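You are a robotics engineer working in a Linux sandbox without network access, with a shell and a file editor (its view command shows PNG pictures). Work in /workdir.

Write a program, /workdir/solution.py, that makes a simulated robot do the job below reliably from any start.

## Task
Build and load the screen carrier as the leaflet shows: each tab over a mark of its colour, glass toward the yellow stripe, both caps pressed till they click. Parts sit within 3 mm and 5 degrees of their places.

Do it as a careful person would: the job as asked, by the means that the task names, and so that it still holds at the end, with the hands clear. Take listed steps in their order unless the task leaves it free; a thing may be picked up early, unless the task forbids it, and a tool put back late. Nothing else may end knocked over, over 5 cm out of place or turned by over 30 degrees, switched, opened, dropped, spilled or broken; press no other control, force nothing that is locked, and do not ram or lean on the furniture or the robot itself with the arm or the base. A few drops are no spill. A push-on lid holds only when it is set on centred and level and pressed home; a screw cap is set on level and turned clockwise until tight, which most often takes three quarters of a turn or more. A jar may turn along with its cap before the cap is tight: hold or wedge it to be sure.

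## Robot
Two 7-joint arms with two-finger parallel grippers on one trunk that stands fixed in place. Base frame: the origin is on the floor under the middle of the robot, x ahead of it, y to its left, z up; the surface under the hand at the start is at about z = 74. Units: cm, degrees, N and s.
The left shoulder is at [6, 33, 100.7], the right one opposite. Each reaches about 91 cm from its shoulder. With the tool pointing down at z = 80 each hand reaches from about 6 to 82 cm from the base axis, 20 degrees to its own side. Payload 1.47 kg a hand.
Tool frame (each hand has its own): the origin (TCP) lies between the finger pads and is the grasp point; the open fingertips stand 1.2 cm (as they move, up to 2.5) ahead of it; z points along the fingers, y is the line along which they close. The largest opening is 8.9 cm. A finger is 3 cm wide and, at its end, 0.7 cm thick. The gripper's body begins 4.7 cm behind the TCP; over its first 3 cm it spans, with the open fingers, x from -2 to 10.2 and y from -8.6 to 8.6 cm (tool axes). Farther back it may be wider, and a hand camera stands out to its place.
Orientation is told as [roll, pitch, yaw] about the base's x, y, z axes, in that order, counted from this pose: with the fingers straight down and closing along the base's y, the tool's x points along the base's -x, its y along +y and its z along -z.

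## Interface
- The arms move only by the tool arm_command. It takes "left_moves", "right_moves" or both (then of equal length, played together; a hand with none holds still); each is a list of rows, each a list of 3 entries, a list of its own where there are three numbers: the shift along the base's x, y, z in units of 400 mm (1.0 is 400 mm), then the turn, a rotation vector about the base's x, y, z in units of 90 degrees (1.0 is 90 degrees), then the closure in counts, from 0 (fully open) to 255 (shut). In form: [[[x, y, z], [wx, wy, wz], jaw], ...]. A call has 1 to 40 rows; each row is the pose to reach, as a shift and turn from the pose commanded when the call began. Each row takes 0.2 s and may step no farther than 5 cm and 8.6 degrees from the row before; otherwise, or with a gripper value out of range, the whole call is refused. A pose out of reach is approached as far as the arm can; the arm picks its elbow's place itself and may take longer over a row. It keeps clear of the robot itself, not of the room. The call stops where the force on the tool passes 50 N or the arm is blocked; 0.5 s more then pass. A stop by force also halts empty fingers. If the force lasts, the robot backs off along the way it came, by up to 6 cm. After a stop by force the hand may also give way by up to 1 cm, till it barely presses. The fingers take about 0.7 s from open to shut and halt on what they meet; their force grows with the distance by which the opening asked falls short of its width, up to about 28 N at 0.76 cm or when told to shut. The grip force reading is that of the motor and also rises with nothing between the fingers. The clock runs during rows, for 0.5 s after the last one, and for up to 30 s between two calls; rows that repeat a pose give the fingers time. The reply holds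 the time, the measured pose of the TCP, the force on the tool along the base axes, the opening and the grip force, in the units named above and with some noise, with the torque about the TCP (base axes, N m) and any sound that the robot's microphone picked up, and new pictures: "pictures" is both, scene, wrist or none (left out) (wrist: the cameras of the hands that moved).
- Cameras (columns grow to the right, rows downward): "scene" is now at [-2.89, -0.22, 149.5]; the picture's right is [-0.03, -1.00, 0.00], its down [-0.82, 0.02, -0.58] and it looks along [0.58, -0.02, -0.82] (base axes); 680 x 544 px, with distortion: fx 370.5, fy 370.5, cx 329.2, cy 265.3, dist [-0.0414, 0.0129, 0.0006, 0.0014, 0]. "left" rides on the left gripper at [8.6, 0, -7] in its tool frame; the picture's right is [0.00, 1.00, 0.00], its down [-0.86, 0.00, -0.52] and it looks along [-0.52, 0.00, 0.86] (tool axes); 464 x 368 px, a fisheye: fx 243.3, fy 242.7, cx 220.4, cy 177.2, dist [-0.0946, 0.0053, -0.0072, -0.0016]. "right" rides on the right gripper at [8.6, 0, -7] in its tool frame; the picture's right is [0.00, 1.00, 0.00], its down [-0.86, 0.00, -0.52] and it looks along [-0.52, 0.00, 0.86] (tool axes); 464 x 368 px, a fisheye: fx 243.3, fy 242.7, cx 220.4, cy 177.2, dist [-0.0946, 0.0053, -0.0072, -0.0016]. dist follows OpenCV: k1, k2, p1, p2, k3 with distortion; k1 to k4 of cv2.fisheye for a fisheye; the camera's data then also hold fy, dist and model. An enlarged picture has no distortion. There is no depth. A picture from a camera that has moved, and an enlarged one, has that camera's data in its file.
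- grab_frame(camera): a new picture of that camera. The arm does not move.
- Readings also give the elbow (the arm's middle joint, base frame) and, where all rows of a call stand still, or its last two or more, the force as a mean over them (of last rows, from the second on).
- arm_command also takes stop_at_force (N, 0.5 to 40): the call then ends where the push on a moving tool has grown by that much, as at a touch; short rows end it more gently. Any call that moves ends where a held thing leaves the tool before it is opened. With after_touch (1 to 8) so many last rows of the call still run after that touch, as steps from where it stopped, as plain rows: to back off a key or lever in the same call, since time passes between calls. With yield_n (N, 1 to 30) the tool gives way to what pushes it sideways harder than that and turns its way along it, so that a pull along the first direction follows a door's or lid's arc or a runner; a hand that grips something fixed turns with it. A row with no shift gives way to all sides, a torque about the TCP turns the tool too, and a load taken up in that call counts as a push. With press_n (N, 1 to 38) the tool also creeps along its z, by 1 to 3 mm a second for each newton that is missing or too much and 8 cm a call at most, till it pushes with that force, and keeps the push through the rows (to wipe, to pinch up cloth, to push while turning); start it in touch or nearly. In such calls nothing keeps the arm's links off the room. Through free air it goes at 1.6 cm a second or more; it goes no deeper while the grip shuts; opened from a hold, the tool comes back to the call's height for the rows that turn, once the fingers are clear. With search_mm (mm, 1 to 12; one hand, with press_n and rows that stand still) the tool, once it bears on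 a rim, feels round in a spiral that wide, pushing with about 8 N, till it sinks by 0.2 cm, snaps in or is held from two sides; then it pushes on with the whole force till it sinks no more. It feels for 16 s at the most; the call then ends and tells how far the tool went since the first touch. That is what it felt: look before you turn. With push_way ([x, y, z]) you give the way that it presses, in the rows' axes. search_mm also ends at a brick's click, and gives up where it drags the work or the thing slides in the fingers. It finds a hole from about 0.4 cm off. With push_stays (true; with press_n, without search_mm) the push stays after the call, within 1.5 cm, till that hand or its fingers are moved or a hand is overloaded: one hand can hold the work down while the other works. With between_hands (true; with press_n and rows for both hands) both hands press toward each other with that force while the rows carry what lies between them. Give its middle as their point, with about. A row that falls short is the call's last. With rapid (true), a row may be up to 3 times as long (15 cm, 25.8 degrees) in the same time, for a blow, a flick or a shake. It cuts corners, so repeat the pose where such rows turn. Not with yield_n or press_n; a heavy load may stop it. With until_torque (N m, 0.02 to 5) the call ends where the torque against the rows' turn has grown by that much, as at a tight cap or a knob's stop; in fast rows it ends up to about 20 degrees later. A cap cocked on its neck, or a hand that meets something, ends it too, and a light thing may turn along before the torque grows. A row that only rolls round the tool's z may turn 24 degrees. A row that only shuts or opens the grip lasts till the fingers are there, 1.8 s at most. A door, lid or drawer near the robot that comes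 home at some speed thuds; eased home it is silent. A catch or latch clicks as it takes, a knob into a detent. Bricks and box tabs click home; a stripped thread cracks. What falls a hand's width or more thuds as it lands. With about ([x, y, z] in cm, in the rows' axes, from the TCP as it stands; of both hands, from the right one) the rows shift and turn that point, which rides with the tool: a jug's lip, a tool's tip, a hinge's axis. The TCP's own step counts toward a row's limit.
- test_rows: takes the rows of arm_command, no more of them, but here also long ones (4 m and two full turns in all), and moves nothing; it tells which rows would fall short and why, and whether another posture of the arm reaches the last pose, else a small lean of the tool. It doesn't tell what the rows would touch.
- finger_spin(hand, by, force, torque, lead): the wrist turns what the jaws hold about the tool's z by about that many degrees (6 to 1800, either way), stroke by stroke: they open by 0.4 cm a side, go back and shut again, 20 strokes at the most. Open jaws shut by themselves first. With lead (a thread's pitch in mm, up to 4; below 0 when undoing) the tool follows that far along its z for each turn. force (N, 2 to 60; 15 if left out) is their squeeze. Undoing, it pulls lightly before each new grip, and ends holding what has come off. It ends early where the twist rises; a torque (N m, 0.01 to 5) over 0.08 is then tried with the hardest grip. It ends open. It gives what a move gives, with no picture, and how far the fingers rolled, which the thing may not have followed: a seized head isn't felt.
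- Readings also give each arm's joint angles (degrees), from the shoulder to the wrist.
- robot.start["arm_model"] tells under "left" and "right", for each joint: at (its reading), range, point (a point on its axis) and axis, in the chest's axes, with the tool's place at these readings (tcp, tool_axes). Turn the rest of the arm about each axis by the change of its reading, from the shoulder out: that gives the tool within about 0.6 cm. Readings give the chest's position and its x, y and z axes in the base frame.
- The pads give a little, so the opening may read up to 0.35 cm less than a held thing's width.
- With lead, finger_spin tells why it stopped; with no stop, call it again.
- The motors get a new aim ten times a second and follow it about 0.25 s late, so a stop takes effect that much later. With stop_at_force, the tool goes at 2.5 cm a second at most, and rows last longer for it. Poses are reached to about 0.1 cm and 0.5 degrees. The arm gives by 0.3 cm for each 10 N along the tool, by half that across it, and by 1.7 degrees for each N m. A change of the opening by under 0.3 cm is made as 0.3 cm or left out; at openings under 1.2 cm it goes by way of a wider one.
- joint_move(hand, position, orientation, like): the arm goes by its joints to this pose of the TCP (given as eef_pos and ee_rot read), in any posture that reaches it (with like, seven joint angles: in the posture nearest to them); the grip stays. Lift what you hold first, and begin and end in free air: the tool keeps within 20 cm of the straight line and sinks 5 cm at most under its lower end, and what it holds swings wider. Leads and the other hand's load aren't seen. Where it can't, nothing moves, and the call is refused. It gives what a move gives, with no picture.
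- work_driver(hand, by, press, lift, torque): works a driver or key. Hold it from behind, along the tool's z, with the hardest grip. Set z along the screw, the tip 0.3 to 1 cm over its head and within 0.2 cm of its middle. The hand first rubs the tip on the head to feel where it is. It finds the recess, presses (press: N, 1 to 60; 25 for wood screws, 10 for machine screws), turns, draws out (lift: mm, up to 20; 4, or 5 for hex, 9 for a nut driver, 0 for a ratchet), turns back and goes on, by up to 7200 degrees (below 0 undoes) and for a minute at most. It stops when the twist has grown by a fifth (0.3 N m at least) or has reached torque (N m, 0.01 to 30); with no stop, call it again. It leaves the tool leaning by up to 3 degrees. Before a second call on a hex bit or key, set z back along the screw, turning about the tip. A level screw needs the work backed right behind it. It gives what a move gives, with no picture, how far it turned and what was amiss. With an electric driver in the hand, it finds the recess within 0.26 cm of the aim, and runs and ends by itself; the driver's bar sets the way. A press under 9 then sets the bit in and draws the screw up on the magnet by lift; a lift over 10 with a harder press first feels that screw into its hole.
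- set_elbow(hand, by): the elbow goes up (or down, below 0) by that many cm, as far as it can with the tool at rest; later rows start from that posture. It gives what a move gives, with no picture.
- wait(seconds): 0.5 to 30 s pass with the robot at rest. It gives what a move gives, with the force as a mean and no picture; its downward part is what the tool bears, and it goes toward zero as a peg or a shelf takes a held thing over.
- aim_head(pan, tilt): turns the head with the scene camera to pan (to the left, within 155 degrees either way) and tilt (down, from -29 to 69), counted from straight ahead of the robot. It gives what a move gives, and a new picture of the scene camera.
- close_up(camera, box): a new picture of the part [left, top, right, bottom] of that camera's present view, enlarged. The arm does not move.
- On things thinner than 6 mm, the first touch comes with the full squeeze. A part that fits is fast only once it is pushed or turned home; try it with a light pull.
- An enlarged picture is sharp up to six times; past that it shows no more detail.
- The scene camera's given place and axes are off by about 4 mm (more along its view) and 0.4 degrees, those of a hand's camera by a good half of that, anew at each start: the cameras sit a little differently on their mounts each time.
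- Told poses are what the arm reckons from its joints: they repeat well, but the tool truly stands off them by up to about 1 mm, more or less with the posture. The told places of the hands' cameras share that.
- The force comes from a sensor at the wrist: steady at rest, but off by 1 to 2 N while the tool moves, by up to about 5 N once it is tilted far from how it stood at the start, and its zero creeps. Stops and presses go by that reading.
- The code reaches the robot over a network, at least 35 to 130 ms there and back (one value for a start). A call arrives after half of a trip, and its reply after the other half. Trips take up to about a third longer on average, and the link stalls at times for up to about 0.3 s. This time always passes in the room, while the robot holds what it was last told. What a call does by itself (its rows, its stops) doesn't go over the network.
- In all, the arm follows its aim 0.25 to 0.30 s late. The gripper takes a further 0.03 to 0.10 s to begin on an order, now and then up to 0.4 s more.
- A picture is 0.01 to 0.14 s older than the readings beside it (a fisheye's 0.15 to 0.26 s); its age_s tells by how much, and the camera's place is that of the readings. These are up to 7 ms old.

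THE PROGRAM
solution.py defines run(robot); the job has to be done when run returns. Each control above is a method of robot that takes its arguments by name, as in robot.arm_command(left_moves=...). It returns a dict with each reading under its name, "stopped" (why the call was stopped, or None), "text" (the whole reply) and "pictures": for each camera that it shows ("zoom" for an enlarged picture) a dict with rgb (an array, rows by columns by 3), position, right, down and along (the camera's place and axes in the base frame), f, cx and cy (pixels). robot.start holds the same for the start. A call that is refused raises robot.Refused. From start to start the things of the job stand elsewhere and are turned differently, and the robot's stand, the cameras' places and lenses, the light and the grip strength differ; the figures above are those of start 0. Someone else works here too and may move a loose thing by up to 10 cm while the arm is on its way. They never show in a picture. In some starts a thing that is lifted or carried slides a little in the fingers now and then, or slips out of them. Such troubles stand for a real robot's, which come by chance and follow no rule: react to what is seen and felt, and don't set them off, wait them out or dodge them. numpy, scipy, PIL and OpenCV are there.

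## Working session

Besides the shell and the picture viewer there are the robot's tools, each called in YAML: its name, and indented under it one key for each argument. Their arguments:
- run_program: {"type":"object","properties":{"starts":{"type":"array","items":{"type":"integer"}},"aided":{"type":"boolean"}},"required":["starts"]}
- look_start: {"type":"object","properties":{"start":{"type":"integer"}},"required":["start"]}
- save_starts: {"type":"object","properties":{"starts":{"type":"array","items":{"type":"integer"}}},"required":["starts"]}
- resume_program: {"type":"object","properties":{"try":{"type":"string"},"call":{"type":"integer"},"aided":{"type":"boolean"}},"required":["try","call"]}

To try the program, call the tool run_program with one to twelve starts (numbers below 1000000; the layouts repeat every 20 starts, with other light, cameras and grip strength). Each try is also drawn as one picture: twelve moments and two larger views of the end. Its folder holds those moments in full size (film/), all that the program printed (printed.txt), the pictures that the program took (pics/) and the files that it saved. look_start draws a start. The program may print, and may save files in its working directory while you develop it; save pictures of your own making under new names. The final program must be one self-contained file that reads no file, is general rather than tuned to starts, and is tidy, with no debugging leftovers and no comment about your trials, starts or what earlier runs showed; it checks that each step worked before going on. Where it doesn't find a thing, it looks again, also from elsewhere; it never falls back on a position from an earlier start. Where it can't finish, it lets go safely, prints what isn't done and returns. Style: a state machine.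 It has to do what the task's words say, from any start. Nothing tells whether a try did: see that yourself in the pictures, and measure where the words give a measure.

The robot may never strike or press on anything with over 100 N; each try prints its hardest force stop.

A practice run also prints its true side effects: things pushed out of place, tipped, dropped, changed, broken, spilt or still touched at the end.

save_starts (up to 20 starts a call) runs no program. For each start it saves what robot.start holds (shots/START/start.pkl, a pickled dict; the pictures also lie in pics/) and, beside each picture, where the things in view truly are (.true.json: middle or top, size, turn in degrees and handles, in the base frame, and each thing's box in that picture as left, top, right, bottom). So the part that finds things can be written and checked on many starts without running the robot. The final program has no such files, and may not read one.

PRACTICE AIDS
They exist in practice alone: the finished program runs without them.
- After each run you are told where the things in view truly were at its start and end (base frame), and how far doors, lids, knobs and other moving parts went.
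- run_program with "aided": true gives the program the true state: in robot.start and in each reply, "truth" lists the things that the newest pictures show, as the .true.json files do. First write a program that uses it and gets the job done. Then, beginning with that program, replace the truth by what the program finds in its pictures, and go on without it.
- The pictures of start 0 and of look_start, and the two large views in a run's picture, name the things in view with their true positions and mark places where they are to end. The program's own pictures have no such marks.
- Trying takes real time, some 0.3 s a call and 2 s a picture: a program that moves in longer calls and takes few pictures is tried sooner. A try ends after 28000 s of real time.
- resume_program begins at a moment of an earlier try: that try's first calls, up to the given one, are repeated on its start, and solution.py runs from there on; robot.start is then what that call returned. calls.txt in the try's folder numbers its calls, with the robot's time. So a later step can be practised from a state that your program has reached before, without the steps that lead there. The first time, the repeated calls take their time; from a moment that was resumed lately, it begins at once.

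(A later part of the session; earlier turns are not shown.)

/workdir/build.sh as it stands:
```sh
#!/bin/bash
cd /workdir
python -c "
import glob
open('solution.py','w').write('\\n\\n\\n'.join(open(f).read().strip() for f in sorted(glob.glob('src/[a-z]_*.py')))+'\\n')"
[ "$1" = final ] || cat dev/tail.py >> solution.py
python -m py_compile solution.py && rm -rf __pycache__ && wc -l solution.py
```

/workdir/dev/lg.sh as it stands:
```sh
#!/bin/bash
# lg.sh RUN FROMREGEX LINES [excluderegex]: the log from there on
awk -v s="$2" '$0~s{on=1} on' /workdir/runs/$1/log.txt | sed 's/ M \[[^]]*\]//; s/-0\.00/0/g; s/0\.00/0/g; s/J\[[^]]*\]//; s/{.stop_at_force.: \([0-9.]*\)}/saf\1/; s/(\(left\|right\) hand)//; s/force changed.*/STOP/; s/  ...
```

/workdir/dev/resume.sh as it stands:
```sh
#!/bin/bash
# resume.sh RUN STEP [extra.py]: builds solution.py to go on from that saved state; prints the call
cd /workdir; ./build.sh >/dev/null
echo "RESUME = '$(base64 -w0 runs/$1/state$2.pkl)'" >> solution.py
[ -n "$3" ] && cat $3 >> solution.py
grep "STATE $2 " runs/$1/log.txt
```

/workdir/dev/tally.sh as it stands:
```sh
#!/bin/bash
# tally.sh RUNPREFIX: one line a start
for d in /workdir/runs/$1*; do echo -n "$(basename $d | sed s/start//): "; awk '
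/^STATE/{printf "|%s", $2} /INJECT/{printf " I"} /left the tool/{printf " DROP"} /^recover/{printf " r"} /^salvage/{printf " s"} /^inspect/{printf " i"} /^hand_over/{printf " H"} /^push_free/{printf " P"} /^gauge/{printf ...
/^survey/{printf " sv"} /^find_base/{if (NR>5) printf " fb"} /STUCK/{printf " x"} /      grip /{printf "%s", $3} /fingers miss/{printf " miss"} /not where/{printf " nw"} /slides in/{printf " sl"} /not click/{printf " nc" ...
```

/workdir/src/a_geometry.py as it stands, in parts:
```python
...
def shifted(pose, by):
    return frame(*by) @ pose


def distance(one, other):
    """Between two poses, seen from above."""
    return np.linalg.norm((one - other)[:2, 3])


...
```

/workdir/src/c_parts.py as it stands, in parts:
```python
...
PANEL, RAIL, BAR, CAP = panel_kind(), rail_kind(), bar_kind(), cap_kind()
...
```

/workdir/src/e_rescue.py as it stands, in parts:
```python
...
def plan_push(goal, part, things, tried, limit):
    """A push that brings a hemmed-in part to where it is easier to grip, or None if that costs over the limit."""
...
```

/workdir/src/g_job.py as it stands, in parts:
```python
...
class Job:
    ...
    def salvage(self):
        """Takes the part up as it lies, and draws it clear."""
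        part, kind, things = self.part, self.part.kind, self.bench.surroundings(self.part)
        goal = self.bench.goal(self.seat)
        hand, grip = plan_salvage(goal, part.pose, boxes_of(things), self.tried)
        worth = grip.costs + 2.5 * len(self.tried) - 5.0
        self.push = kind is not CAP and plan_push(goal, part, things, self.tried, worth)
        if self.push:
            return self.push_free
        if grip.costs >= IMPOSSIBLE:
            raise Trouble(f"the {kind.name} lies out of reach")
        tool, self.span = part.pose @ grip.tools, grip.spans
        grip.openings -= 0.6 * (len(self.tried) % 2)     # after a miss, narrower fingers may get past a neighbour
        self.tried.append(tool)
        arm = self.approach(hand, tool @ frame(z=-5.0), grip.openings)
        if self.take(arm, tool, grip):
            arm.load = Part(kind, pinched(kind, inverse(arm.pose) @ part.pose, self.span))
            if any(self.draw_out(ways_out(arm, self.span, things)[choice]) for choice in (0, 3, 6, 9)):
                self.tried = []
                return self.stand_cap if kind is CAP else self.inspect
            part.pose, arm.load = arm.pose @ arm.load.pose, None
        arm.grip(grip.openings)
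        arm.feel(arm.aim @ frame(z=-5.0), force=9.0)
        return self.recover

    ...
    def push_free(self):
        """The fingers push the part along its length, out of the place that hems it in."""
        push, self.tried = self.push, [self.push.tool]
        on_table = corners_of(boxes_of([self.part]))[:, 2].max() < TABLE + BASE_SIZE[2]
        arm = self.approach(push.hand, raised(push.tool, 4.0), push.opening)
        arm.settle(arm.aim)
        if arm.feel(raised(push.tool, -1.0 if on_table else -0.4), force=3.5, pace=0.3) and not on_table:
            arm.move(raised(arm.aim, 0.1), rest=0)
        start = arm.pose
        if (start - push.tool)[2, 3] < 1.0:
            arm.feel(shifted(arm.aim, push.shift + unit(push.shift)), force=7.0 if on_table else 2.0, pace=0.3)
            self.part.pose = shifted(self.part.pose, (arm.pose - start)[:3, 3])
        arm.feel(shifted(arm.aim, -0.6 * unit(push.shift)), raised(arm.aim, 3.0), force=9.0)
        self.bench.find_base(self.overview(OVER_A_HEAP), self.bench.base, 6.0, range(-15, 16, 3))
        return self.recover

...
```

```bash
cd /workdir && echo 'DROP_STEPS = lambda rng: [5, 6, 7, 8, 9, 10]; LIFT = (-1.0, 1.0); STOP_AFTER = 11' > /tmp/x.py; dev/resume.sh 081_start3010 5 /tmp/x.py
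```

```text
STATE 5 call 167
```

resume_program:
  try: "081_start3010"
  call: 167

```text
start 3010: the program ran to its end; ended at 1101 s after 294 calls; force stops 0; side effects: none; picture: runs/083_start3010/film.png
truly, at the start (base frame, cm): carrier base middle [68.7, 2.7, 74.8], turned -83.0 degrees; ribbed side panel middle [70.4, 29.5, 77.8], turned -91.0 degrees; notched cross rail middle [70.2, 22.2, 77.3], turned -1.0 degrees; ribbed side panel middle [70.3, 25.7, 77.8], turned -91.0 degrees; notched cross rail middle [70.2, 18.4, 77.3], turned -1.0 degrees; keeper bar middle [64.6, 41.9, 74.5], turned 95.0 degrees; green-tabbed screen middle [73.8, -22.2, 78.9], turned -82.0 degrees; green-tabbed screen middle [65.2, -23.4, 78.9], turned -82.0 degrees; green-tabbed screen middle [79.6, -21.4, 78.9], turned 98.0 degrees; purple-tabbed screen middle [62.3, -23.8, 79.0], turned -82.0 degrees; purple-tabbed screen middle [70.9, -22.6, 79.0], turned 98.0 degrees; red-tabbed screen middle [68.1, -23.0, 79.1], turned -82.0 degrees; red-tabbed screen middle [76.7, -21.8, 79.1], turned -82.0 degrees; locking cap middle [53.1, -20.0, 74.8], turned -131.0 degrees; locking cap middle [64.2, -45.6, 74.8], turned 26.0 degrees; slotted screen holder middle [70.9, -22.6, 75.1], turned -82.0 degrees
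truly, at the end (base frame, cm): carrier base middle [59.3, 1.6, 74.8], turned -81.0 degrees; ribbed side panel middle [58.1, 9.9, 77.9], turned -81.0 degrees; notched cross rail middle [50.1, 0.2, 82.6], turned 99.0 degrees; ribbed side panel middle [60.7, -6.6, 77.9], turned 99.0 degrees; notched cross rail middle [68.7, 3.0, 82.6], turned 99.0 degrees; keeper bar middle [64.6, 41.9, 74.5], turned 95.0 degrees; green-tabbed screen middle [54.7, 1.0, 79.9], turned -81.0 degrees; green-tabbed screen middle [57.1, 1.3, 79.9], turned -81.0 degrees; green-tabbed screen middle [52.3, 0.6, 79.9], turned -81.0 degrees; purple-tabbed screen middle [61.8, 2.0, 80.0], turned -81.0 degrees; purple-tabbed screen middle [59.4, 1.7, 80.0], turned -81.0 degrees; red-tabbed screen middle [64.2, 2.4, 80.1], turned -81.0 degrees; red-tabbed screen middle [66.6, 2.8, 80.1], turned -81.0 degrees; locking cap middle [53.1, -20.0, 74.8], turned -131.0 degrees; locking cap middle [64.2, -45.6, 74.8], turned 26.0 degrees; slotted panel holder middle [70.3, 24.1, 74.7], turned -91.0 degrees
```

```bash
cd /workdir && dev/tally.sh 083; grep "INJECT lift\|locate case\|  grip \|shove \|MISS" runs/083_start3010/log.txt | sed 's/  */ /g; s/None//' | cut -c1-120
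```

```text
083_3010: |5 I I r sc15.1 i H i|6 I I r|7 nw nw nw r sc6.2 r sc6.0 i I I r sc8.8 i H i|8 I I DROP r|9 I I r|10 I I r|11
INJECT lift 2.2
 locate case1 sup 0.63 of 310 at [67.4 -23.2 82.6 98.3 0.5 21.5] 
 grip right c15.1 span 0.3 ov 0.0 tip [-8.1 0.3 -1.2] dir [0.5 -0.2 -0.9] at [68.34 -32.43 83.90] [-0.2 0.4 -0.9]
 shove ways [-6 0 13] [2 0 5] [-4 4 13] [-0 -4 8]
INJECT lift 1.2
 locate case2 sup 0.78 of 565 at [58.0 -24.0 82.0 95.5 -0.8 -5.3] 
 locate case3 sup 0.72 of 559 at [67.7 -22.8 81.9 -84.2 0.0 -5.7] 
 grip right c6.2 span 0.3 ov 0.4 tip [0.0 0.0 -1.3] dir [0.0 0.0 -1.0] at [67.34 -22.79 82.60] [0.0 0.0 -1.0]
 MISS
 locate case4 sup 0.72 of 558 at [67.7 -22.7 81.9 -84.3 -0.2 -5.9] 
 grip right c6.0 span 0.3 ov 0.4 tip [0.0 0.0 -1.3] dir [0.0 0.0 -1.0] at [67.31 -22.78 82.60] [0.0 0.0 -1.0]
 shove ways [0 0 9] [-0 -0 14] [-0 -0 5] [0 4 8]
INJECT lift 1.1
 locate case5 sup 0.81 of 451 at [61.9 -23.3 81.2 -84.1 -0.0 45.9] 
 grip right c8.8 span 0.3 ov 0.0 tip [7.5 0.0 -3.7] dir [-0.7 -0.3 -0.6] at [64.93 -32.24 80.32] [0.2 0.7 -0.7]
 shove ways [6 0 13] [3 3 8] [0 6 13] [0 0 14]
INJECT lift 2.5
 locate case6 sup 0.85 of 577 at [61.3 -23.6 82.0 95.6 -0.1 1.1] 
INJECT lift 1.8
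 locate case7 sup 0.84 of 576 at [69.9 -22.6 82.1 95.7 -0.4 -0.9] 
INJECT lift 2.0
 locate case8 sup 0.86 of 575 at [75.1 -22.1 82.0 -84.4 -0.2 2.4] 
```

```bash
cd /workdir && awk '/^STATE 7/{on=1} on' runs/083_start3010/log.txt | grep -v "aim_head" | sed 's/ M \[[^]]*\]//; s/  */ /g' | cut -c1-150 | head -32;  dev/lg.sh 083_start3010 "^salvage" 14
```

```text
STATE 7 call 260
choose purple screen step 7
 plan right 0.1 [-0.3 0.0 0.8 0.0 0.0 0.0] [-0.3 0.0 0.8 0.0 0.0 0.0]
find_screen purple screen step 7
 #261 t567 r n23 [60.80 -25.00 89.22] [0.3 0.2 -92.0] F [-0.8 -0.5 -0.3] o 1.48 J[-42 35 62 102 -34 64 -57] 
 #262 t568 r n4 [61.03 -26.32 89.21] [0.3 0.1 -84.2] F [-1.1 -0.5 -0.4] o 1.48 
 search pic263 group 0.2s 0.55[66.7 -23.1 -84.0]
 fit13 pic263 group sup 0.61 of 144 moved [-0.06 -0.15 0.00 0.00 0.00 0.00] at [66.56 -23.08 74.00 -84.00] 
 fit14 pic263 purple screen sup 0.00 of 22 moved [0.00 0.00 0.00 -0.00 0.00 0.00] at [66.56 -23.08 82.00 -84.00] 
 #264 set_elbow {'hand': 'right', 'by': 20.0} t571 [61.02 -26.28 89.16] J[-28 25 40 103 -19 58 -76]
 #265 t576 r n21 [36.01 -57.02 102.01] [0.1 -0.2 139.9] F [-1.0 -0.5 -0.4] o 1.48 J[-60 -19 19 126 6 72 -4] 
 search pic269 group 1.0s 0.55[66.5 -23.1 -84.0] 0.27[61.4 -12.0 96.0] 0.23[77.9 -21.9 96.0] 0.16[59.0 6.6 -42.0]
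!! AGAIN the purple screen is not where it was seen
choose purple screen step 7
 plan right 0.1 [-0.3 0.0 0.8 0.0 0.0 0.0] [-0.3 0.0 0.8 0.0 0.0 0.0]
find_screen purple screen step 7
 #270 t584 r n27 [60.78 -26.42 89.16] [0.4 -0.2 -84.2] F [-1.1 -0.5 -0.5] o 1.48 J[-28 25 40 104 -19 58 -76] 
 search pic271 group 0.2s 0.55[66.6 -23.0 -84.2]
 fit15 pic271 group sup 0.63 of 142 moved [0.04 -0.08 0.00 0.00 0.00 0.00] at [66.52 -23.05 74.00 -84.25] 
 fit16 pic271 purple screen sup 0.00 of 22 moved [-0.00 -0.00 0.00 0.00 0.00 0.00] at [66.52 -23.05 82.00 -84.25] 
 #272 set_elbow {'hand': 'right', 'by': 20.0} t586 [60.79 -26.43 89.16] J[-17 22 27 104 -12 57 -81]
 #273 t593 r n29 [35.97 -57.02 102.00] [-0.1 -0.1 140.1] F [-1.0 -0.2 -0.3] o 1.48 J[-44 -18 4 126 2 72 -0] 
 search pic277 group 0.9s 0.55[66.5 -23.1 -84.0] 0.28[61.4 -12.0 96.0] 0.23[77.9 -21.9 96.0] 0.16[59.0 6.6 -42.0]
!! AGAIN the purple screen is not where it was seen
choose purple screen step 7
 plan right 0.1 [-0.3 0.0 0.8 0.0 0.0 0.0] [-0.3 0.0 0.8 0.0 0.0 0.0]
find_screen purple screen step 7
 #278 t602 r n27 [60.80 -26.42 89.19] [0.3 -0.1 -84.0] F [-1.1 -0.5 -0.4] o 1.48 J[-17 22 27 104 -12 56 -81] 
 search pic279 group 0.2s 0.54[66.7 -23.2 -84.0]
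 fit17 pic279 group sup 0.58 of 146 moved [-0.16 -0.13 0.00 0.00 0.00 0.00] at [66.56 -23.06 74.00 -84.00] 
 fit18 pic279 purple screen sup 0.00 of 22 moved [0.00 0.00 0.00 0.00 0.00 0.00] at [66.56 -23.06 82.00 -84.00] 
!! AGAIN the purple screen is not where it was seen
salvage red screen step 5
 grip right c15.1 span 0.3 ov 0.0 tip [-8.1 0.3 -1.2] dir [0.5 -0.2 -0.9] at [68.34 -32.43 83.90] [-0.2 0.4 -0.9]
 #185 r n12 [69.25 -34.51 88.26] [20.4 -19.0 64.7] F [-0.4 -0.5 0.3] o 2.2 
 #186 r n1 [69.25 -34.50 88.37] [20.4 -19.0 64.7] F [-0.2 -0.4 0.1] o 2.2 
 #187 r n13 [68.35 -32.37 83.91] [20.4 -19.0 64.7] F [-0.2 -0.6 0.1] o 2.2 saf3.5 
 #188 r n2 [68.43 -32.43 84.02] [20.1 -19.2 65.3] F [1.8 -1.1 2.1] o 0.79 
 shove ways [-6 0 13] [2 0 5] [-4 4 13] [-0 -4 8]
 #189 r n29 [62.12 -32.41 96.46] [20.3 -19.0 64.7] F [-0.3 -0.3 -0.4] o 0.29 saf7.0 
 #190 r n2 [62.11 -32.39 97.45] [20.4 -18.9 64.7] F [-0.5 -0.1 -0.1] o 0.29 saf7.0 
inspect red screen step 5
 #191 r n13 [60.99 -9.91 106.04] [-0.1 0.0 89.8] F [-0.5 -0.3 -0.4] o 0.29 
 #194 r n22 [61.04 -9.93 106.04] [0.1 0.2 -105.5] F [-0.8 -0.5 -0.7] o 0.29 
 #195 r n5 [61.07 -9.91 106.02] [0.1 0.0 -90.2] F [-0.7 -0.2 -0.3] o 0.29 
 hand1 0.71/126 moved [0.2 -0.0 -0.4 0.1 2.6 0.2]
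```

```bash
cd /workdir && cp -r src backup/src_ctx17a && ./build.sh && echo 'DROP_STEPS = lambda rng: [0, 1, 2, 3, 4, 5, 7, 11, 12, 13]; LIFT = (-0.6, 3.0)' >> solution.py
```

```text
2904 solution.py
```

run_program:
  starts: [3012,3013,3014,3015]

```text
start 3012: the program ran to its end; ended at 795 s after 260 calls; force stops 0; side effects: none; picture: runs/084_start3012/film.png
truly, at the start (base frame, cm): carrier base middle [65.4, 11.5, 74.8], turned 171.0 degrees; ribbed side panel middle [71.6, 41.5, 77.8], turned -92.0 degrees; notched cross rail middle [71.3, 34.2, 77.3], turned -2.0 degrees; ribbed side panel middle [71.4, 37.7, 77.8], turned -92.0 degrees; notched cross rail middle [71.2, 30.4, 77.3], turned -2.0 degrees; keeper bar middle [66.1, 56.9, 74.5], turned -31.0 degrees; green-tabbed screen middle [72.0, -15.6, 78.9], turned -99.0 degrees; green-tabbed screen middle [63.4, -14.2, 78.9], turned -99.0 degrees; green-tabbed screen middle [77.7, -16.5, 78.9], turned 81.0 degrees; purple-tabbed screen middle [60.5, -13.8, 79.0], turned -99.0 degrees; purple-tabbed screen middle [69.1, -15.1, 79.0], turned 81.0 degrees; red-tabbed screen middle [66.2, -14.7, 79.1], turned -99.0 degrees; red-tabbed screen middle [74.8, -16.0, 79.1], turned -99.0 degrees; locking cap middle [87.5, -15.6, 74.8], turned 68.0 degrees; locking cap middle [66.2, -29.4, 74.8], turned 106.0 degrees; slotted panel holder middle [71.4, 36.1, 74.7], turned -92.0 degrees
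truly, at the end (base frame, cm): carrier base middle [65.4, 11.5, 74.8], turned 171.0 degrees; ribbed side panel middle [72.2, 40.0, 78.0], turned -92.0 degrees; notched cross rail middle [71.8, 34.2, 77.3], turned -2.0 degrees; ribbed side panel middle [72.0, 37.6, 77.8], turned -92.0 degrees; notched cross rail middle [71.6, 30.4, 77.3], turned -2.0 degrees; keeper bar middle [66.1, 56.9, 74.5], turned -31.0 degrees; green-tabbed screen middle [68.5, -15.1, 78.9], turned -99.0 degrees; green-tabbed screen middle [59.6, -13.6, 78.9], turned -99.0 degrees; green-tabbed screen middle [74.2, -16.0, 78.9], turned 81.0 degrees; purple-tabbed screen middle [56.7, -13.2, 79.0], turned -99.0 degrees; purple-tabbed screen middle [65.3, -14.6, 79.0], turned 81.0 degrees; red-tabbed screen middle [62.7, -14.2, 79.1], turned -99.0 degrees; red-tabbed screen middle [71.3, -15.6, 79.1], turned -99.0 degrees; locking cap middle [87.5, -15.6, 74.8], turned 68.0 degrees; locking cap middle [66.2, -29.4, 74.8], turned 106.0 degrees
Stopped because the side panel cannot be taken up again. Not done: side panel, side panel, cross rail, cross rail, red screen, red screen, purple screen, purple screen, green screen, green screen, green screen, keeper bar, cap, cap

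start 3013: the program ran to its end; ended at 1505 s after 610 calls; force stops 0; side effects: none; picture: runs/084_start3013/film.png
truly, at the start (base frame, cm): carrier base middle [49.3, -4.8, 74.8], turned 179.0 degrees; ribbed side panel middle [44.8, 24.7, 77.8], turned -77.0 degrees; notched cross rail middle [46.4, 17.6, 77.3], turned 13.0 degrees; ribbed side panel middle [45.6, 21.0, 77.8], turned -77.0 degrees; notched cross rail middle [47.2, 13.9, 77.3], turned 13.0 degrees; keeper bar middle [44.5, 40.3, 74.5], turned -87.0 degrees; green-tabbed screen middle [43.2, -29.7, 78.9], turned -98.0 degrees; green-tabbed screen middle [34.6, -28.5, 78.9], turned -98.0 degrees; green-tabbed screen middle [49.0, -30.4, 78.9], turned 82.0 degrees; purple-tabbed screen middle [31.7, -28.1, 79.0], turned -98.0 degrees; purple-tabbed screen middle [40.3, -29.3, 79.0], turned 82.0 degrees; red-tabbed screen middle [37.5, -28.9, 79.1], turned -98.0 degrees; red-tabbed screen middle [46.1, -30.1, 79.1], turned -98.0 degrees; locking cap middle [66.5, -29.7, 74.8], turned -114.0 degrees; locking cap middle [46.5, -44.9, 74.8], turned -86.0 degrees; slotted panel holder middle [46.0, 19.4, 74.7], turned -77.0 degrees
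truly, at the end (base frame, cm): carrier base middle [49.4, -4.7, 74.8], turned 179.0 degrees; ribbed side panel middle [41.1, -4.6, 77.9], turned -1.0 degrees; notched cross rail middle [49.3, -14.2, 82.6], turned -1.0 degrees; ribbed side panel middle [57.8, -4.8, 77.9], turned 179.0 degrees; notched cross rail middle [49.5, 4.7, 82.6], turned -1.0 degrees; keeper bar middle [49.4, -4.7, 83.7], turned 0.0 degrees; green-tabbed screen middle [49.5, 0.1, 79.9], turned 179.0 degrees; green-tabbed screen middle [49.4, -2.4, 79.9], turned 179.0 degrees; green-tabbed screen middle [49.5, 2.4, 79.9], turned 179.0 degrees; purple-tabbed screen middle [49.4, -7.2, 80.0], turned 179.0 degrees; purple-tabbed screen middle [49.4, -4.8, 80.0], turned 179.0 degrees; red-tabbed screen middle [49.3, -9.5, 80.1], turned 179.0 degrees; red-tabbed screen middle [49.3, -12.0, 80.1], turned 179.0 degrees; locking cap middle [49.3, -14.2, 85.1], turned 78.0 degrees; locking cap middle [49.5, 4.7, 85.1], turned 177.0 degrees; slotted screen holder middle [40.4, -29.3, 75.1], turned -98.0 degrees
The carrier is built and loaded.

start 3014: the program ran to its end; ended at 1221 s after 539 calls; force stops 0; side effects: none; picture: runs/084_start3014/film.png
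truly, at the start (base frame, cm): carrier base middle [65.8, -2.2, 74.8], turned -85.0 degrees; ribbed side panel middle [66.2, 27.2, 77.8], turned -91.0 degrees; notched cross rail middle [66.0, 19.9, 77.3], turned -1.0 degrees; ribbed side panel middle [66.1, 23.4, 77.8], turned -91.0 degrees; notched cross rail middle [65.9, 16.1, 77.3], turned -1.0 degrees; keeper bar middle [59.9, 43.4, 74.5], turned -98.0 degrees; green-tabbed screen middle [68.2, -26.8, 78.9], turned -83.0 degrees; green-tabbed screen middle [59.6, -27.9, 78.9], turned -83.0 degrees; green-tabbed screen middle [74.0, -26.2, 78.9], turned 97.0 degrees; purple-tabbed screen middle [56.7, -28.2, 79.0], turned -83.0 degrees; purple-tabbed screen middle [65.3, -27.2, 79.0], turned 97.0 degrees; red-tabbed screen middle [62.5, -27.5, 79.1], turned -83.0 degrees; red-tabbed screen middle [71.1, -26.5, 79.1], turned -83.0 degrees; locking cap middle [64.8, -44.7, 74.8], turned -76.0 degrees; locking cap middle [55.7, -42.3, 74.8], turned 50.0 degrees; slotted screen holder middle [65.3, -27.2, 75.1], turned -83.0 degrees
truly, at the end (base frame, cm): carrier base middle [58.2, -2.8, 74.8], turned -83.0 degrees; ribbed side panel middle [57.1, 5.4, 77.9], turned -83.0 degrees; notched cross rail middle [48.8, -4.1, 82.6], turned -83.0 degrees; ribbed side panel middle [59.2, -11.1, 77.9], turned 97.0 degrees; notched cross rail middle [67.4, -1.7, 82.6], turned 97.0 degrees; keeper bar middle [58.0, -2.9, 83.7], turned -82.0 degrees; green-tabbed screen middle [53.4, -3.5, 79.9], turned -83.0 degrees; green-tabbed screen middle [55.8, -3.2, 79.9], turned -83.0 degrees; green-tabbed screen middle [51.0, -3.8, 79.9], turned -83.0 degrees; purple-tabbed screen middle [60.5, -2.6, 80.0], turned -83.0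 degrees; purple-tabbed screen middle [58.2, -2.9, 80.0], turned -83.0 degrees; red-tabbed screen middle [63.0, -2.3, 80.1], turned -83.0 degrees; red-tabbed screen middle [65.3, -2.0, 80.1], turned -83.0 degrees; locking cap middle [67.4, -1.7, 85.1], turned -74.0 degrees; locking cap middle [48.8, -4.1, 85.1], turned 176.0 degrees
The carrier is built and loaded.

start 3015: the program ran to its end; ended at 1221 s after 535 calls; force stops 0; side effects: none; picture: runs/084_start3015/film.png
truly, at the start (base frame, cm): carrier base middle [58.6, 4.9, 74.8], turned -92.0 degrees; ribbed side panel middle [56.0, 32.0, 77.8], turned -96.0 degrees; notched cross rail middle [55.2, 24.7, 77.3], turned -6.0 degrees; ribbed side panel middle [55.5, 28.2, 77.8], turned -96.0 degrees; notched cross rail middle [54.8, 21.0, 77.3], turned -6.0 degrees; keeper bar middle [67.4, 49.2, 74.5], turned -1.0 degrees; green-tabbed screen middle [60.0, -19.4, 78.9], turned -103.0 degrees; green-tabbed screen middle [51.6, -17.4, 78.9], turned -103.0 degrees; green-tabbed screen middle [65.7, -20.7, 78.9], turned 77.0 degrees; purple-tabbed screen middle [48.8, -16.7, 79.0], turned -103.0 degrees; purple-tabbed screen middle [57.2, -18.7, 79.0], turned 77.0 degrees; red-tabbed screen middle [54.4, -18.0, 79.1], turned -103.0 degrees; red-tabbed screen middle [62.9, -20.0, 79.1], turned -103.0 degrees; locking cap middle [76.7, -27.2, 74.8], turned 138.0 degrees; locking cap middle [74.8, -35.4, 74.8], turned 163.0 degrees; slotted panel holder middle [55.4, 26.6, 74.7], turned -96.0 degrees
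truly, at the end (base frame, cm): carrier base middle [58.6, 4.9, 74.8], turned -91.0 degrees; ribbed side panel middle [58.8, 13.3, 77.9], turned -91.0 degrees; notched cross rail middle [49.1, 5.2, 82.6], turned 89.0 degrees; ribbed side panel middle [58.3, -3.4, 77.9], turned 89.0 degrees; notched cross rail middle [68.0, 4.7, 82.6], turned 89.0 degrees; keeper bar middle [58.5, 4.8, 83.7], turned -91.0 degrees; green-tabbed screen middle [53.7, 5.0, 79.9], turned -91.0 degrees; green-tabbed screen middle [56.1, 5.0, 79.9], turned -91.0 degrees; green-tabbed screen middle [51.3, 5.1, 79.9], turned -91.0 degrees; purple-tabbed screen middle [60.9, 4.8, 80.0], turned -91.0 degrees; purple-tabbed screen middle [58.5, 4.9, 80.0], turned -91.0 degrees; red-tabbed screen middle [63.3, 4.8, 80.1], turned -91.0 degrees; red-tabbed screen middle [65.7, 4.7, 80.1], turned -91.0 degrees; locking cap middle [68.0, 4.7, 85.1], turned 123.0 degrees; locking cap middle [49.1, 5.2, 85.1], turned 69.0 degrees
The carrier is built and loaded.
```

```bash
cd /workdir && dev/tally.sh 084 | sed 's/I I/I/g'; dev/lg.sh 084_start3012 "^INJECT" 150 "^ #.* l n[0-9]* .* o 8\.\|^recover\|^retake\|AGAIN" | head -64
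```

```text
084_3012: |0 I r sc31.6 P r sc35.4 P r sc34.9 P r sc36.7 P r sc35.5 P r sc36.1 P r sc36.7 P r sc36.7 P r sc35.7 P r sc34.2 P r GIVE UP the side panel cannot be taken up again
084_3013: |0 nw I r sc7.2 i|1 I r sc9.9 i H i|2 I r|3 I r|4 I r DROP r|5 I r|7 I r|11 I r sc1.0 i|12 I r x x x g x|13 I r sc10.7 U r sc2.9 U r|14 DONE
084_3014: |0 I r|1 I r|2 I r sc0.6 i|3 I r|4 I r|5 I r|7 I r|11 I r sc2.3 i|12 I r|13 I r sc2.9 U r|14 DONE
084_3015: |0 I r sc14.1 i H i|1 I r sc0.4 i|2 I r sc2.1 i|3 I r sc0.6 i|4 I r|5 I r|7 I r|11 I r|12 I r|13 I r|14 DONE
INJECT lift 3.4
INJECT drop at row 3 of 5
 #57 l n5 [71.54 41.45 83.82] [0.1 -0.2 177.9] F [-0.1 0.1 -0.1] o 2.16 
 locate case1 sup 0.76 of 595 at [71.5 38.4 81.1 178.2 0.1 -29.7] None
salvage side panel step 0
 grip left c31.6 span 1.1 ov 1.5 tip [9.8 0.1 -3.3] dir [-0.9 0.4 -0.3] at [59.61 40.79 79.40] [0.8 -0.2 -0.5]
 shove left c6.2 [58.6 41.7 81.1 88.2 30.0 0.0] [9 -0 0]
push_free side panel step 0
 #67 l n16 [58.59 41.67 85.09] [0.2 30.1 88.5] F [-0.2 0.2 -0.3] o 0.0 
 #68 l n15 [58.61 41.73 80.64] [0.2 30.1 88.5] F [-0.4 -0.1 0.2] o 0.0 saf3.5 
 #69 l n34 [60.42 41.61 80.69] [0.2 30.1 88.5] F [0.0 0.1 0.3] o 0.0 saf2.0 row 8 : STOP
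 #70 l n9 [60.47 41.67 83.70] [0.1 30.1 88.5] F [-0.5 0.1 0.2] o 0.0 saf9.0 
 #71 l n25 [35.93 56.99 101.96] [0.0 0.5 -139.8] F [0.2 -0.2 0.2] o 0.0 
 fit20 pic75 group sup 1.00 of 240 moved [0 0 0 0 0 0] at [65.29 11.61 74.00 -98.73] 
 locate case2 sup 0.82 of 560 at [71.7 41.6 75.3 -2.0 0.0 -150.5] None
salvage side panel step 0
 grip left c35.4 span 1.1 ov 1.7 tip [-9.4 0.3 -3.3] dir [0.9 0.4 -0.0] at [60.07 41.07 78.58] [0.9 -0.4 -0.2]
 shove left c18.7 [58.7 41.7 81.1 88.0 30.0 -0.0] [9 -0 0]
push_free side panel step 0
 #85 l n19 [58.71 41.64 85.08] [0.3 30.2 88.6] F [0.1 0.0 -0.1] o 0.0 
 #86 l n1 [58.72 41.63 85.09] [0.3 30.2 88.1] F [0.0 0.1 0.0] o 0.0 
 #87 l n15 [58.72 41.74 80.70] [0.2 30.2 88.1] F [-0.1 -0.1 -0.5] o 0.0 saf3.5 
 #88 l n34 [60.53 41.58 80.64] [0.3 30.2 88.1] F [-0.3 0.2 0.1] o 0.0 saf2.0 row 8 : STOP
 #89 l n9 [60.53 41.66 83.71] [0.3 30.2 88.1] F [-0.1 0.2 -0.3] o 0.0 saf9.0 
 #90 l n25 [35.99 57.03 101.99] [0.1 0.0 -140.0] F [0.0 -0.2 0.1] o 0.0 
 fit21 pic94 group sup 1.00 of 240 moved [0 0 0 0 0 0] at [65.29 11.61 74.00 -98.74] 
 locate case3 sup 0.79 of 560 at [71.8 41.6 75.4 -1.9 -0.0 -150.5] None
salvage side panel step 0
 grip left c34.9 span 1.1 ov 1.8 tip [-9.4 0.3 -3.3] dir [0.9 0.4 -0.0] at [60.20 41.08 78.63] [0.9 -0.4 -0.2]
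 shove left c18.7 [58.8 41.7 81.2 88.1 30.0 0.0] [9 -0 0]
push_free side panel step 0
 #105 l n13 [58.84 41.67 85.10] [-0.1 30.1 88.0] F [-0.1 -0.1 -0.1] o 0.0 
 #106 l n15 [58.83 41.66 80.75] [-0.1 30.1 88.1] F [0.1 0.3 -0.1] o 0.0 saf3.5 
 #107 l n34 [60.61 41.64 80.78] [0.0 30.1 88.0] F [-0.2 0.1 -0.1] o 0.0 saf2.0 row 8 : STOP
 #108 l n9 [60.59 41.61 83.74] [0.1 30.1 88.0] F [-0.3 -0.1 -0.4] o 0.0 saf9.0 
 #109 l n25 [35.98 57.02 102.03] [0.1 0.1 -140.1] F [-0.1 0.3 -0.2] o 0.0 
 fit22 pic113 group sup 1.00 of 240 moved [0 0 0 0 0 0] at [65.29 11.61 74.00 -98.74] 
 locate case4 sup 0.80 of 560 at [71.9 41.7 75.3 -2.0 -0.1 -150.4] None
salvage side panel step 0
 grip left c36.7 span 1.1 ov 1.9 tip [-9.4 0.3 -3.3] dir [0.9 0.4 -0.0] at [60.27 41.12 78.53] [0.9 -0.4 -0.2]
 shove left c18.7 [58.9 41.7 81.1 88.0 30.0 0.0] [9 -0 0]
push_free side panel step 0
 #124 l n13 [58.92 41.78 85.02] [-0.1 30.3 87.8] F [-0.4 -0.1 -0.1] o 0.0 
 #125 l n15 [58.92 41.75 80.61] [-0.1 30.3 87.8] F [-0.1 0.0 -0.2] o 0.0 saf3.5 
 #126 l n34 [60.71 41.66 80.58] [-0.1 30.3 87.8] F [-0.4 0.3 -0.3] o 0.0 saf2.0 row 8 : STOP
 #127 l n9 [60.70 41.69 83.68] [-0.2 30.3 87.8] F [-0.4 0.3 -0.2] o 0.0 saf9.0 
 #128 l n25 [35.98 57.06 101.98] [0.2 0.3 -140.2] F [0.1 -0.2 0.1] o 0.0 
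 fit23 pic132 group sup 1.00 of 240 moved [0 0 0 0 0 0] at [65.29 11.61 74.00 -98.73] 
 locate case5 sup 0.75 of 669 at [71.8 38.4 81.0 177.9 -0.1 -29.4] None
salvage side panel step 0
 grip left c35.5 span 1.1 ov 1.8 tip [9.4 0.3 -3.3] dir [-0.9 0.4 -0.0] at [60.30 41.14 78.56] [0.9 -0.4 -0.2]
 shove left c14.2 [58.9 41.8 81.1 87.9 30.0 0.0] [9 -0 0]
push_free side panel step 0
 #143 l n13 [58.91 41.78 85.07] [-0.2 30.2 87.8] F [0.0 0.1 -0.1] o 0.0 
 #144 l n15 [58.93 41.72 80.65] [-0.2 30.2 87.8] F [-0.4 0.1 0.1] o 0.0 saf3.5 
 #145 l n34 [60.73 41.78 80.69] [-0.2 30.2 87.8] F [-0.6 0.5 0.0] o 0.0 saf2.0 row 8 : STOP
 #146 l n9 [60.71 41.68 83.66] [-0.2 30.2 87.7] F [-0.5 0.0 -0.3] o 0.0 saf9.0 
 #147 l n25 [36.00 57.04 102.01] [0.0 0.3 -140.0] F [-0.4 0.1 0.0] o 0.0 
 fit24 pic151 group sup 1.00 of 240 moved [0 0 0 0 0 0] at [65.29 11.61 74.00 -98.74] 
 locate case6 sup 0.68 of 696 at [71.8 38.4 81.0 177.9 0.1 -29.1] None
salvage side panel step 0
 grip left c36.1 span 1.1 ov 2.1 tip [0.0 0.0 -1.3] dir [0.0 0.0 -1.0] at [71.82 37.81 82.08] [0.0 0.5 -0.9]
 shove left c14.2 [59.0 41.7 81.0 87.9 30.0 0.0] [9 -0 0]
push_free side panel step 0
```

```bash
cd /workdir && python - <<'E'
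p='src/g_job.py'; s=open(p).read()
def sub(old,new):
    global s
    assert s.count(old)==1, old
    s=s.replace(old,new)
sub('''        self.push = kind is not CAP and plan_push(goal, part, things, self.tried, worth)
''','''        worth /= 1 + self.failures["a push is blocked"] ** 2
        self.push = kind is not CAP and plan_push(goal, part, things, self.tried, worth)
''')
sub('''            self.part.pose = shifted(self.part.pose, (arm.pose - start)[:3, 3])
''','''            self.part.pose = shifted(self.part.pose, (arm.pose - start)[:3, 3])
        self.failures["a push is blocked"] += distance(arm.pose, start) < 3.0
''')
open(p,'w').write(s)
E
grep -h -A7 "^push_free" runs/0[4-7]*/log.txt | grep "'stop_at_force': \(2\|7\).0" | awk '{print $4, $NF, $(NF-1), $(NF-2)}' | sort | uniq -c | sort -rn | head -5; for d in runs/0[4-7]*; do n=$(grep -c "^push_free" $d/log.txt 2>/dev/null); [ "${n:-0}" -gt 0 ] && dev/tally.sh $(basename $d) | grep -o "^[0-9_]*:\||[0-9]* [^|]* P[^|]*" | tr '\n' ' ' | cut -c1-200 && echo; done | grep -v "^$"; grep "STATE 0" runs/084_start3012/log.txt
```

```text
      2 n20 command the asked;
      1 n7 2.0} {'stop_at_force': 0.0
      1 n40 2.0} {'stop_at_force': 63]
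      1 n34 commande the asked;
      1 n34 2.0} {'stop_at_force': -25]
040_68: |0 I r sc52.8 P r sc53.0 P r sc9.7 i H GIVE UP the left arm does not get to where it is needed 
040_69: |0 I r sc28.2 P r sc11.6 i H i H i 
043_107: |3 DROP r sc17.2 P r sc26.5 P r sc8.8 i H i 
044_111: |5 miss miss miss r sc5.4 r sc5.6 r sc5.8 r sc6.1 r sc7.7 P r sc4.3 i 
050_1009: |3 DROP r sc16.3 P r sc9.5 i H i H i 
055_1040: |3 DROP r sc7.6 DROP r sc17.8 P r sc7.1 i H i H i 
077_2033: |3 DROP r sc20.1 P r sc8.5 i 
STATE 0 call 38
```

```bash
cd /workdir && echo 'DROP_STEPS = lambda rng: [0]; LIFT = (1.4, 1.41); STOP_AFTER = 2' > /tmp/x.py; dev/resume.sh 084_start3012 0 /tmp/x.py
```

```text
STATE 0 call 38
```

resume_program:
  try: "084_start3012"
  call: 38

```text
start 3012: the program ran to its end; ended at 215 s after 78 calls; force stops 0; side effects: none; picture: runs/085_start3012/film.png
truly, at the start (base frame, cm): carrier base middle [65.4, 11.5, 74.8], turned 171.0 degrees; ribbed side panel middle [71.6, 41.5, 77.8], turned -92.0 degrees; notched cross rail middle [71.3, 34.2, 77.3], turned -2.0 degrees; ribbed side panel middle [71.4, 37.7, 77.8], turned -92.0 degrees; notched cross rail middle [71.2, 30.4, 77.3], turned -2.0 degrees; keeper bar middle [66.1, 56.9, 74.5], turned -31.0 degrees; green-tabbed screen middle [72.0, -15.6, 78.9], turned -99.0 degrees; green-tabbed screen middle [63.4, -14.2, 78.9], turned -99.0 degrees; green-tabbed screen middle [77.7, -16.5, 78.9], turned 81.0 degrees; purple-tabbed screen middle [60.5, -13.8, 79.0], turned -99.0 degrees; purple-tabbed screen middle [69.1, -15.1, 79.0], turned 81.0 degrees; red-tabbed screen middle [66.2, -14.7, 79.1], turned -99.0 degrees; red-tabbed screen middle [74.8, -16.0, 79.1], turned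 -99.0 degrees; locking cap middle [87.5, -15.6, 74.8], turned 68.0 degrees; locking cap middle [66.2, -29.4, 74.8], turned 106.0 degrees; slotted panel holder middle [71.4, 36.1, 74.7], turned -92.0 degrees
truly, at the end (base frame, cm): carrier base middle [58.6, 10.3, 74.8], turned 172.0 degrees; ribbed side panel middle [50.6, 11.4, 77.9], turned -8.0 degrees; notched cross rail middle [71.3, 34.1, 77.3], turned -2.0 degrees; ribbed side panel middle [66.6, 9.2, 77.9], turned 172.0 degrees; notched cross rail middle [71.2, 30.3, 77.3], turned -2.0 degrees; keeper bar middle [66.1, 56.9, 74.5], turned -31.0 degrees; green-tabbed screen middle [68.1, -15.0, 78.9], turned -99.0 degrees; green-tabbed screen middle [59.5, -13.6, 78.9], turned -99.0 degrees; green-tabbed screen middle [74.1, -16.0, 78.9], turned 81.0 degrees; purple-tabbed screen middle [56.7, -13.2, 79.1], turned -99.0 degrees; purple-tabbed screen middle [65.2, -14.5, 79.0], turned 81.0 degrees; red-tabbed screen middle [62.4, -14.1, 79.1], turned -99.0 degrees; red-tabbed screen middle [70.9, -15.5, 79.1], turned -99.0 degrees; locking cap middle [87.5, -15.6, 74.8], turned 68.0 degrees; locking cap middle [66.2, -29.4, 74.8], turned 106.0 degrees; slotted screen holder middle [65.5, -14.6, 75.1], turned -99.0 degrees
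```

```bash
cd /workdir && dev/tally.sh 085; cat dev/redrop.py | head -30
```

```text
085_3012: |0 I I r|2
# redrop.py RUN CASE: builds solution.py to go on right after the drop before that case
import sys,re,pickle,subprocess
r,c=sys.argv[1:3]; d=pickle.load(open(f'/workdir/runs/{r}/case{c}.pkl','rb')); step=len(d['built'])
n=None; last=None
for l in open(f'/workdir/runs/{r}/log.txt'):
    m=re.match(r'\s+#(\d+)',l)
    if m: last=int(m[1])
    if l.startswith('recover'): n=last
    if f'locate case{c} ' in l: break
st=pickle.load
import io
class U(pickle.Unpickler):
    def persistent_load(s,p): return p
loose=U(open(f'/workdir/runs/{r}/state{step}.pkl','rb')).load()['bench']['loose']
import numpy as np
own=max((p for p in loose if p[1]==d['part'][0]),key=lambda p:min([np.linalg.norm((p[2]-q)[:2,3]) for k,q in d['loose'] if k==p[1]],default=0))
open('/tmp/x.py','w').write(f"DROP_STEPS = lambda rng: []\nSTOP_AFTER = {step+1}\nDROPPED = {(d['part'][0],own[2].tolist(),d['last_seen'].tolist(),n)}\n")
subprocess.run(['bash','/workdir/dev/resume.sh',r,str(step),'/tmp/x.py'],stdout=subprocess.DEVNULL); print('call',n)
```

```bash
cd /workdir && python dev/redrop.py 084_start3012 1
```

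```text
call 57
```

resume_program:
  try: "084_start3012"
  call: 57

```text
start 3012: the program ran to its end; ended at 511 s after 132 calls; force stops 0; side effects: none; picture: runs/086_start3012/film.png
truly, at the start (base frame, cm): carrier base middle [65.4, 11.5, 74.8], turned 171.0 degrees; ribbed side panel middle [71.6, 41.5, 77.8], turned -92.0 degrees; notched cross rail middle [71.3, 34.2, 77.3], turned -2.0 degrees; ribbed side panel middle [71.4, 37.7, 77.8], turned -92.0 degrees; notched cross rail middle [71.2, 30.4, 77.3], turned -2.0 degrees; keeper bar middle [66.1, 56.9, 74.5], turned -31.0 degrees; green-tabbed screen middle [72.0, -15.6, 78.9], turned -99.0 degrees; green-tabbed screen middle [63.4, -14.2, 78.9], turned -99.0 degrees; green-tabbed screen middle [77.7, -16.5, 78.9], turned 81.0 degrees; purple-tabbed screen middle [60.5, -13.8, 79.0], turned -99.0 degrees; purple-tabbed screen middle [69.1, -15.1, 79.0], turned 81.0 degrees; red-tabbed screen middle [66.2, -14.7, 79.1], turned -99.0 degrees; red-tabbed screen middle [74.8, -16.0, 79.1], turned -99.0 degrees; locking cap middle [87.5, -15.6, 74.8], turned 68.0 degrees; locking cap middle [66.2, -29.4, 74.8], turned 106.0 degrees; slotted panel holder middle [71.4, 36.1, 74.7], turned -92.0 degrees
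truly, at the end (base frame, cm): carrier base middle [59.0, 10.4, 74.8], turned 171.0 degrees; ribbed side panel middle [71.5, 43.9, 76.0], turned -94.0 degrees; notched cross rail middle [71.4, 34.5, 77.3], turned -2.0 degrees; ribbed side panel middle [67.0, 9.1, 77.9], turned 171.0 degrees; notched cross rail middle [71.3, 30.8, 77.3], turned -2.0 degrees; keeper bar middle [66.1, 56.9, 74.5], turned -31.0 degrees; green-tabbed screen middle [63.2, -15.8, 78.9], turned -85.0 degrees; green-tabbed screen middle [54.6, -16.5, 78.9], turned -85.0 degrees; green-tabbed screen middle [69.4, -15.3, 78.9], turned 95.0 degrees; purple-tabbed screen middle [51.7, -16.8, 79.0], turned -85.0 degrees; purple-tabbed screen middle [60.3, -16.0, 79.0], turned 95.0 degrees; red-tabbed screen middle [57.8, -16.3, 79.1], turned -85.0 degrees; red-tabbed screen middle [66.2, -15.5, 79.2], turned -85.0 degrees; locking cap middle [87.5, -15.6, 74.8], turned 68.0 degrees; locking cap middle [66.2, -29.4, 74.8], turned 106.0 degrees; slotted screen holder middle [60.6, -16.0, 75.1], turned -85.0 degrees
```

```bash
cd /workdir && dev/tally.sh 086;  grep "locate case\|  grip \|shove [lr]\|MISS\|WEDGED\|^drag\|^inspect" runs/086_start3012/log.txt | sed 's/  */ /g; s/None//' | cut -c1-120; dev/lg.sh 086_start3012 "  grip .*" 300 | grep -B8 -A4 "shove ways" | tail -14
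```

```text
086_3012:  r sc37.0 P r sc38.1 r sc43.2 i DROP r sc8.1 i H i H i|1
 locate case1 sup 0.77 of 595 at [71.5 38.4 81.1 178.2 0.0 -29.6] 
 grip left c37.0 span 1.1 ov 2.1 tip [0.0 0.0 -1.3] dir [0.0 0.0 -1.0] at [71.49 37.80 82.10] [0.0 0.5 -0.9]
 shove left c6.4 [58.6 41.7 81.1 88.2 30.0 0.0] [9 -0 0]
 locate case2 sup 0.79 of 560 at [71.7 41.6 75.3 -1.9 0.0 -150.6] 
 grip left c38.1 span 1.1 ov 1.7 tip [-9.4 0.3 -3.3] dir [0.9 0.4 -0.0] at [60.03 41.06 78.58] [0.9 -0.4 -0.2]
 MISS
 locate case3 sup 0.80 of 562 at [71.7 41.6 75.4 -1.9 -0.0 -150.5] 
 grip left c43.2 span 1.1 ov 1.9 tip [-0.0 0.0 -5.3] dir [-0.0 0.0 1.0] at [71.54 37.78 82.15] [0.0 0.5 -0.9]
inspect side panel step 0
 locate case4 sup 0.86 of 564 at [57.8 19.3 76.1 21.9 -0.3 -90.4] 
 grip right c8.1 span 6.6 ov 0.0 tip [-9.1 1.9 -3.3] dir [0.0 1.0 -0.0] at [50.60 12.84 76.71] [0.0 0.0 -1.0]
inspect side panel step 0
inspect side panel step 0
inspect side panel step 0
--
retake side panel step 0
!! AGAIN the side panel cannot be taken up again
salvage side panel step 0
 grip right c8.1 span 6.6 ov 0.0 tip [-9.1 1.9 -3.3] dir [0.0 1.0 -0.0] at [50.60 12.84 76.71] [0.0 0.0 -1.0]
 #122 l n24 [35.99 56.96 101.97] [0.2 0.0 -140.2] F [0.0 0.3 -0.2] o 8.89 
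 #123 r n31 [50.57 12.82 81.72] [0.1 0.2 -158.0] F [-0.6 0.0 0.4] o 7.96 
 #124 r n15 [50.59 12.89 76.01] [0.1 0.2 -157.9] F [-0.6 -0.2 0.4] o 7.96 saf3.5 
 #125 r n2 [50.60 12.85 76.48] [-0.1 0.4 -158.0] F [-0.5 0.0 -0.9] o 6.55 
 shove ways [0 0 2] [-0 -0 5] [-1 1 2] [-0 -1 2]
 #126 r n4 [50.55 12.82 78.52] [-0.1 0.2 -158.0] F [-0.6 -0.4 -1.0] o 6.55 saf7.0 
 #127 r n12 [50.66 12.87 84.54] [-0.1 0.2 -158.0] F [-0.4 0.0 -1.0] o 6.55 saf7.0 
inspect side panel step 0
 #128 r n19 [61.01 -9.84 105.98] [-0.1 0.1 90.1] F [-0.5 0.0 -0.7] o 6.55 
```

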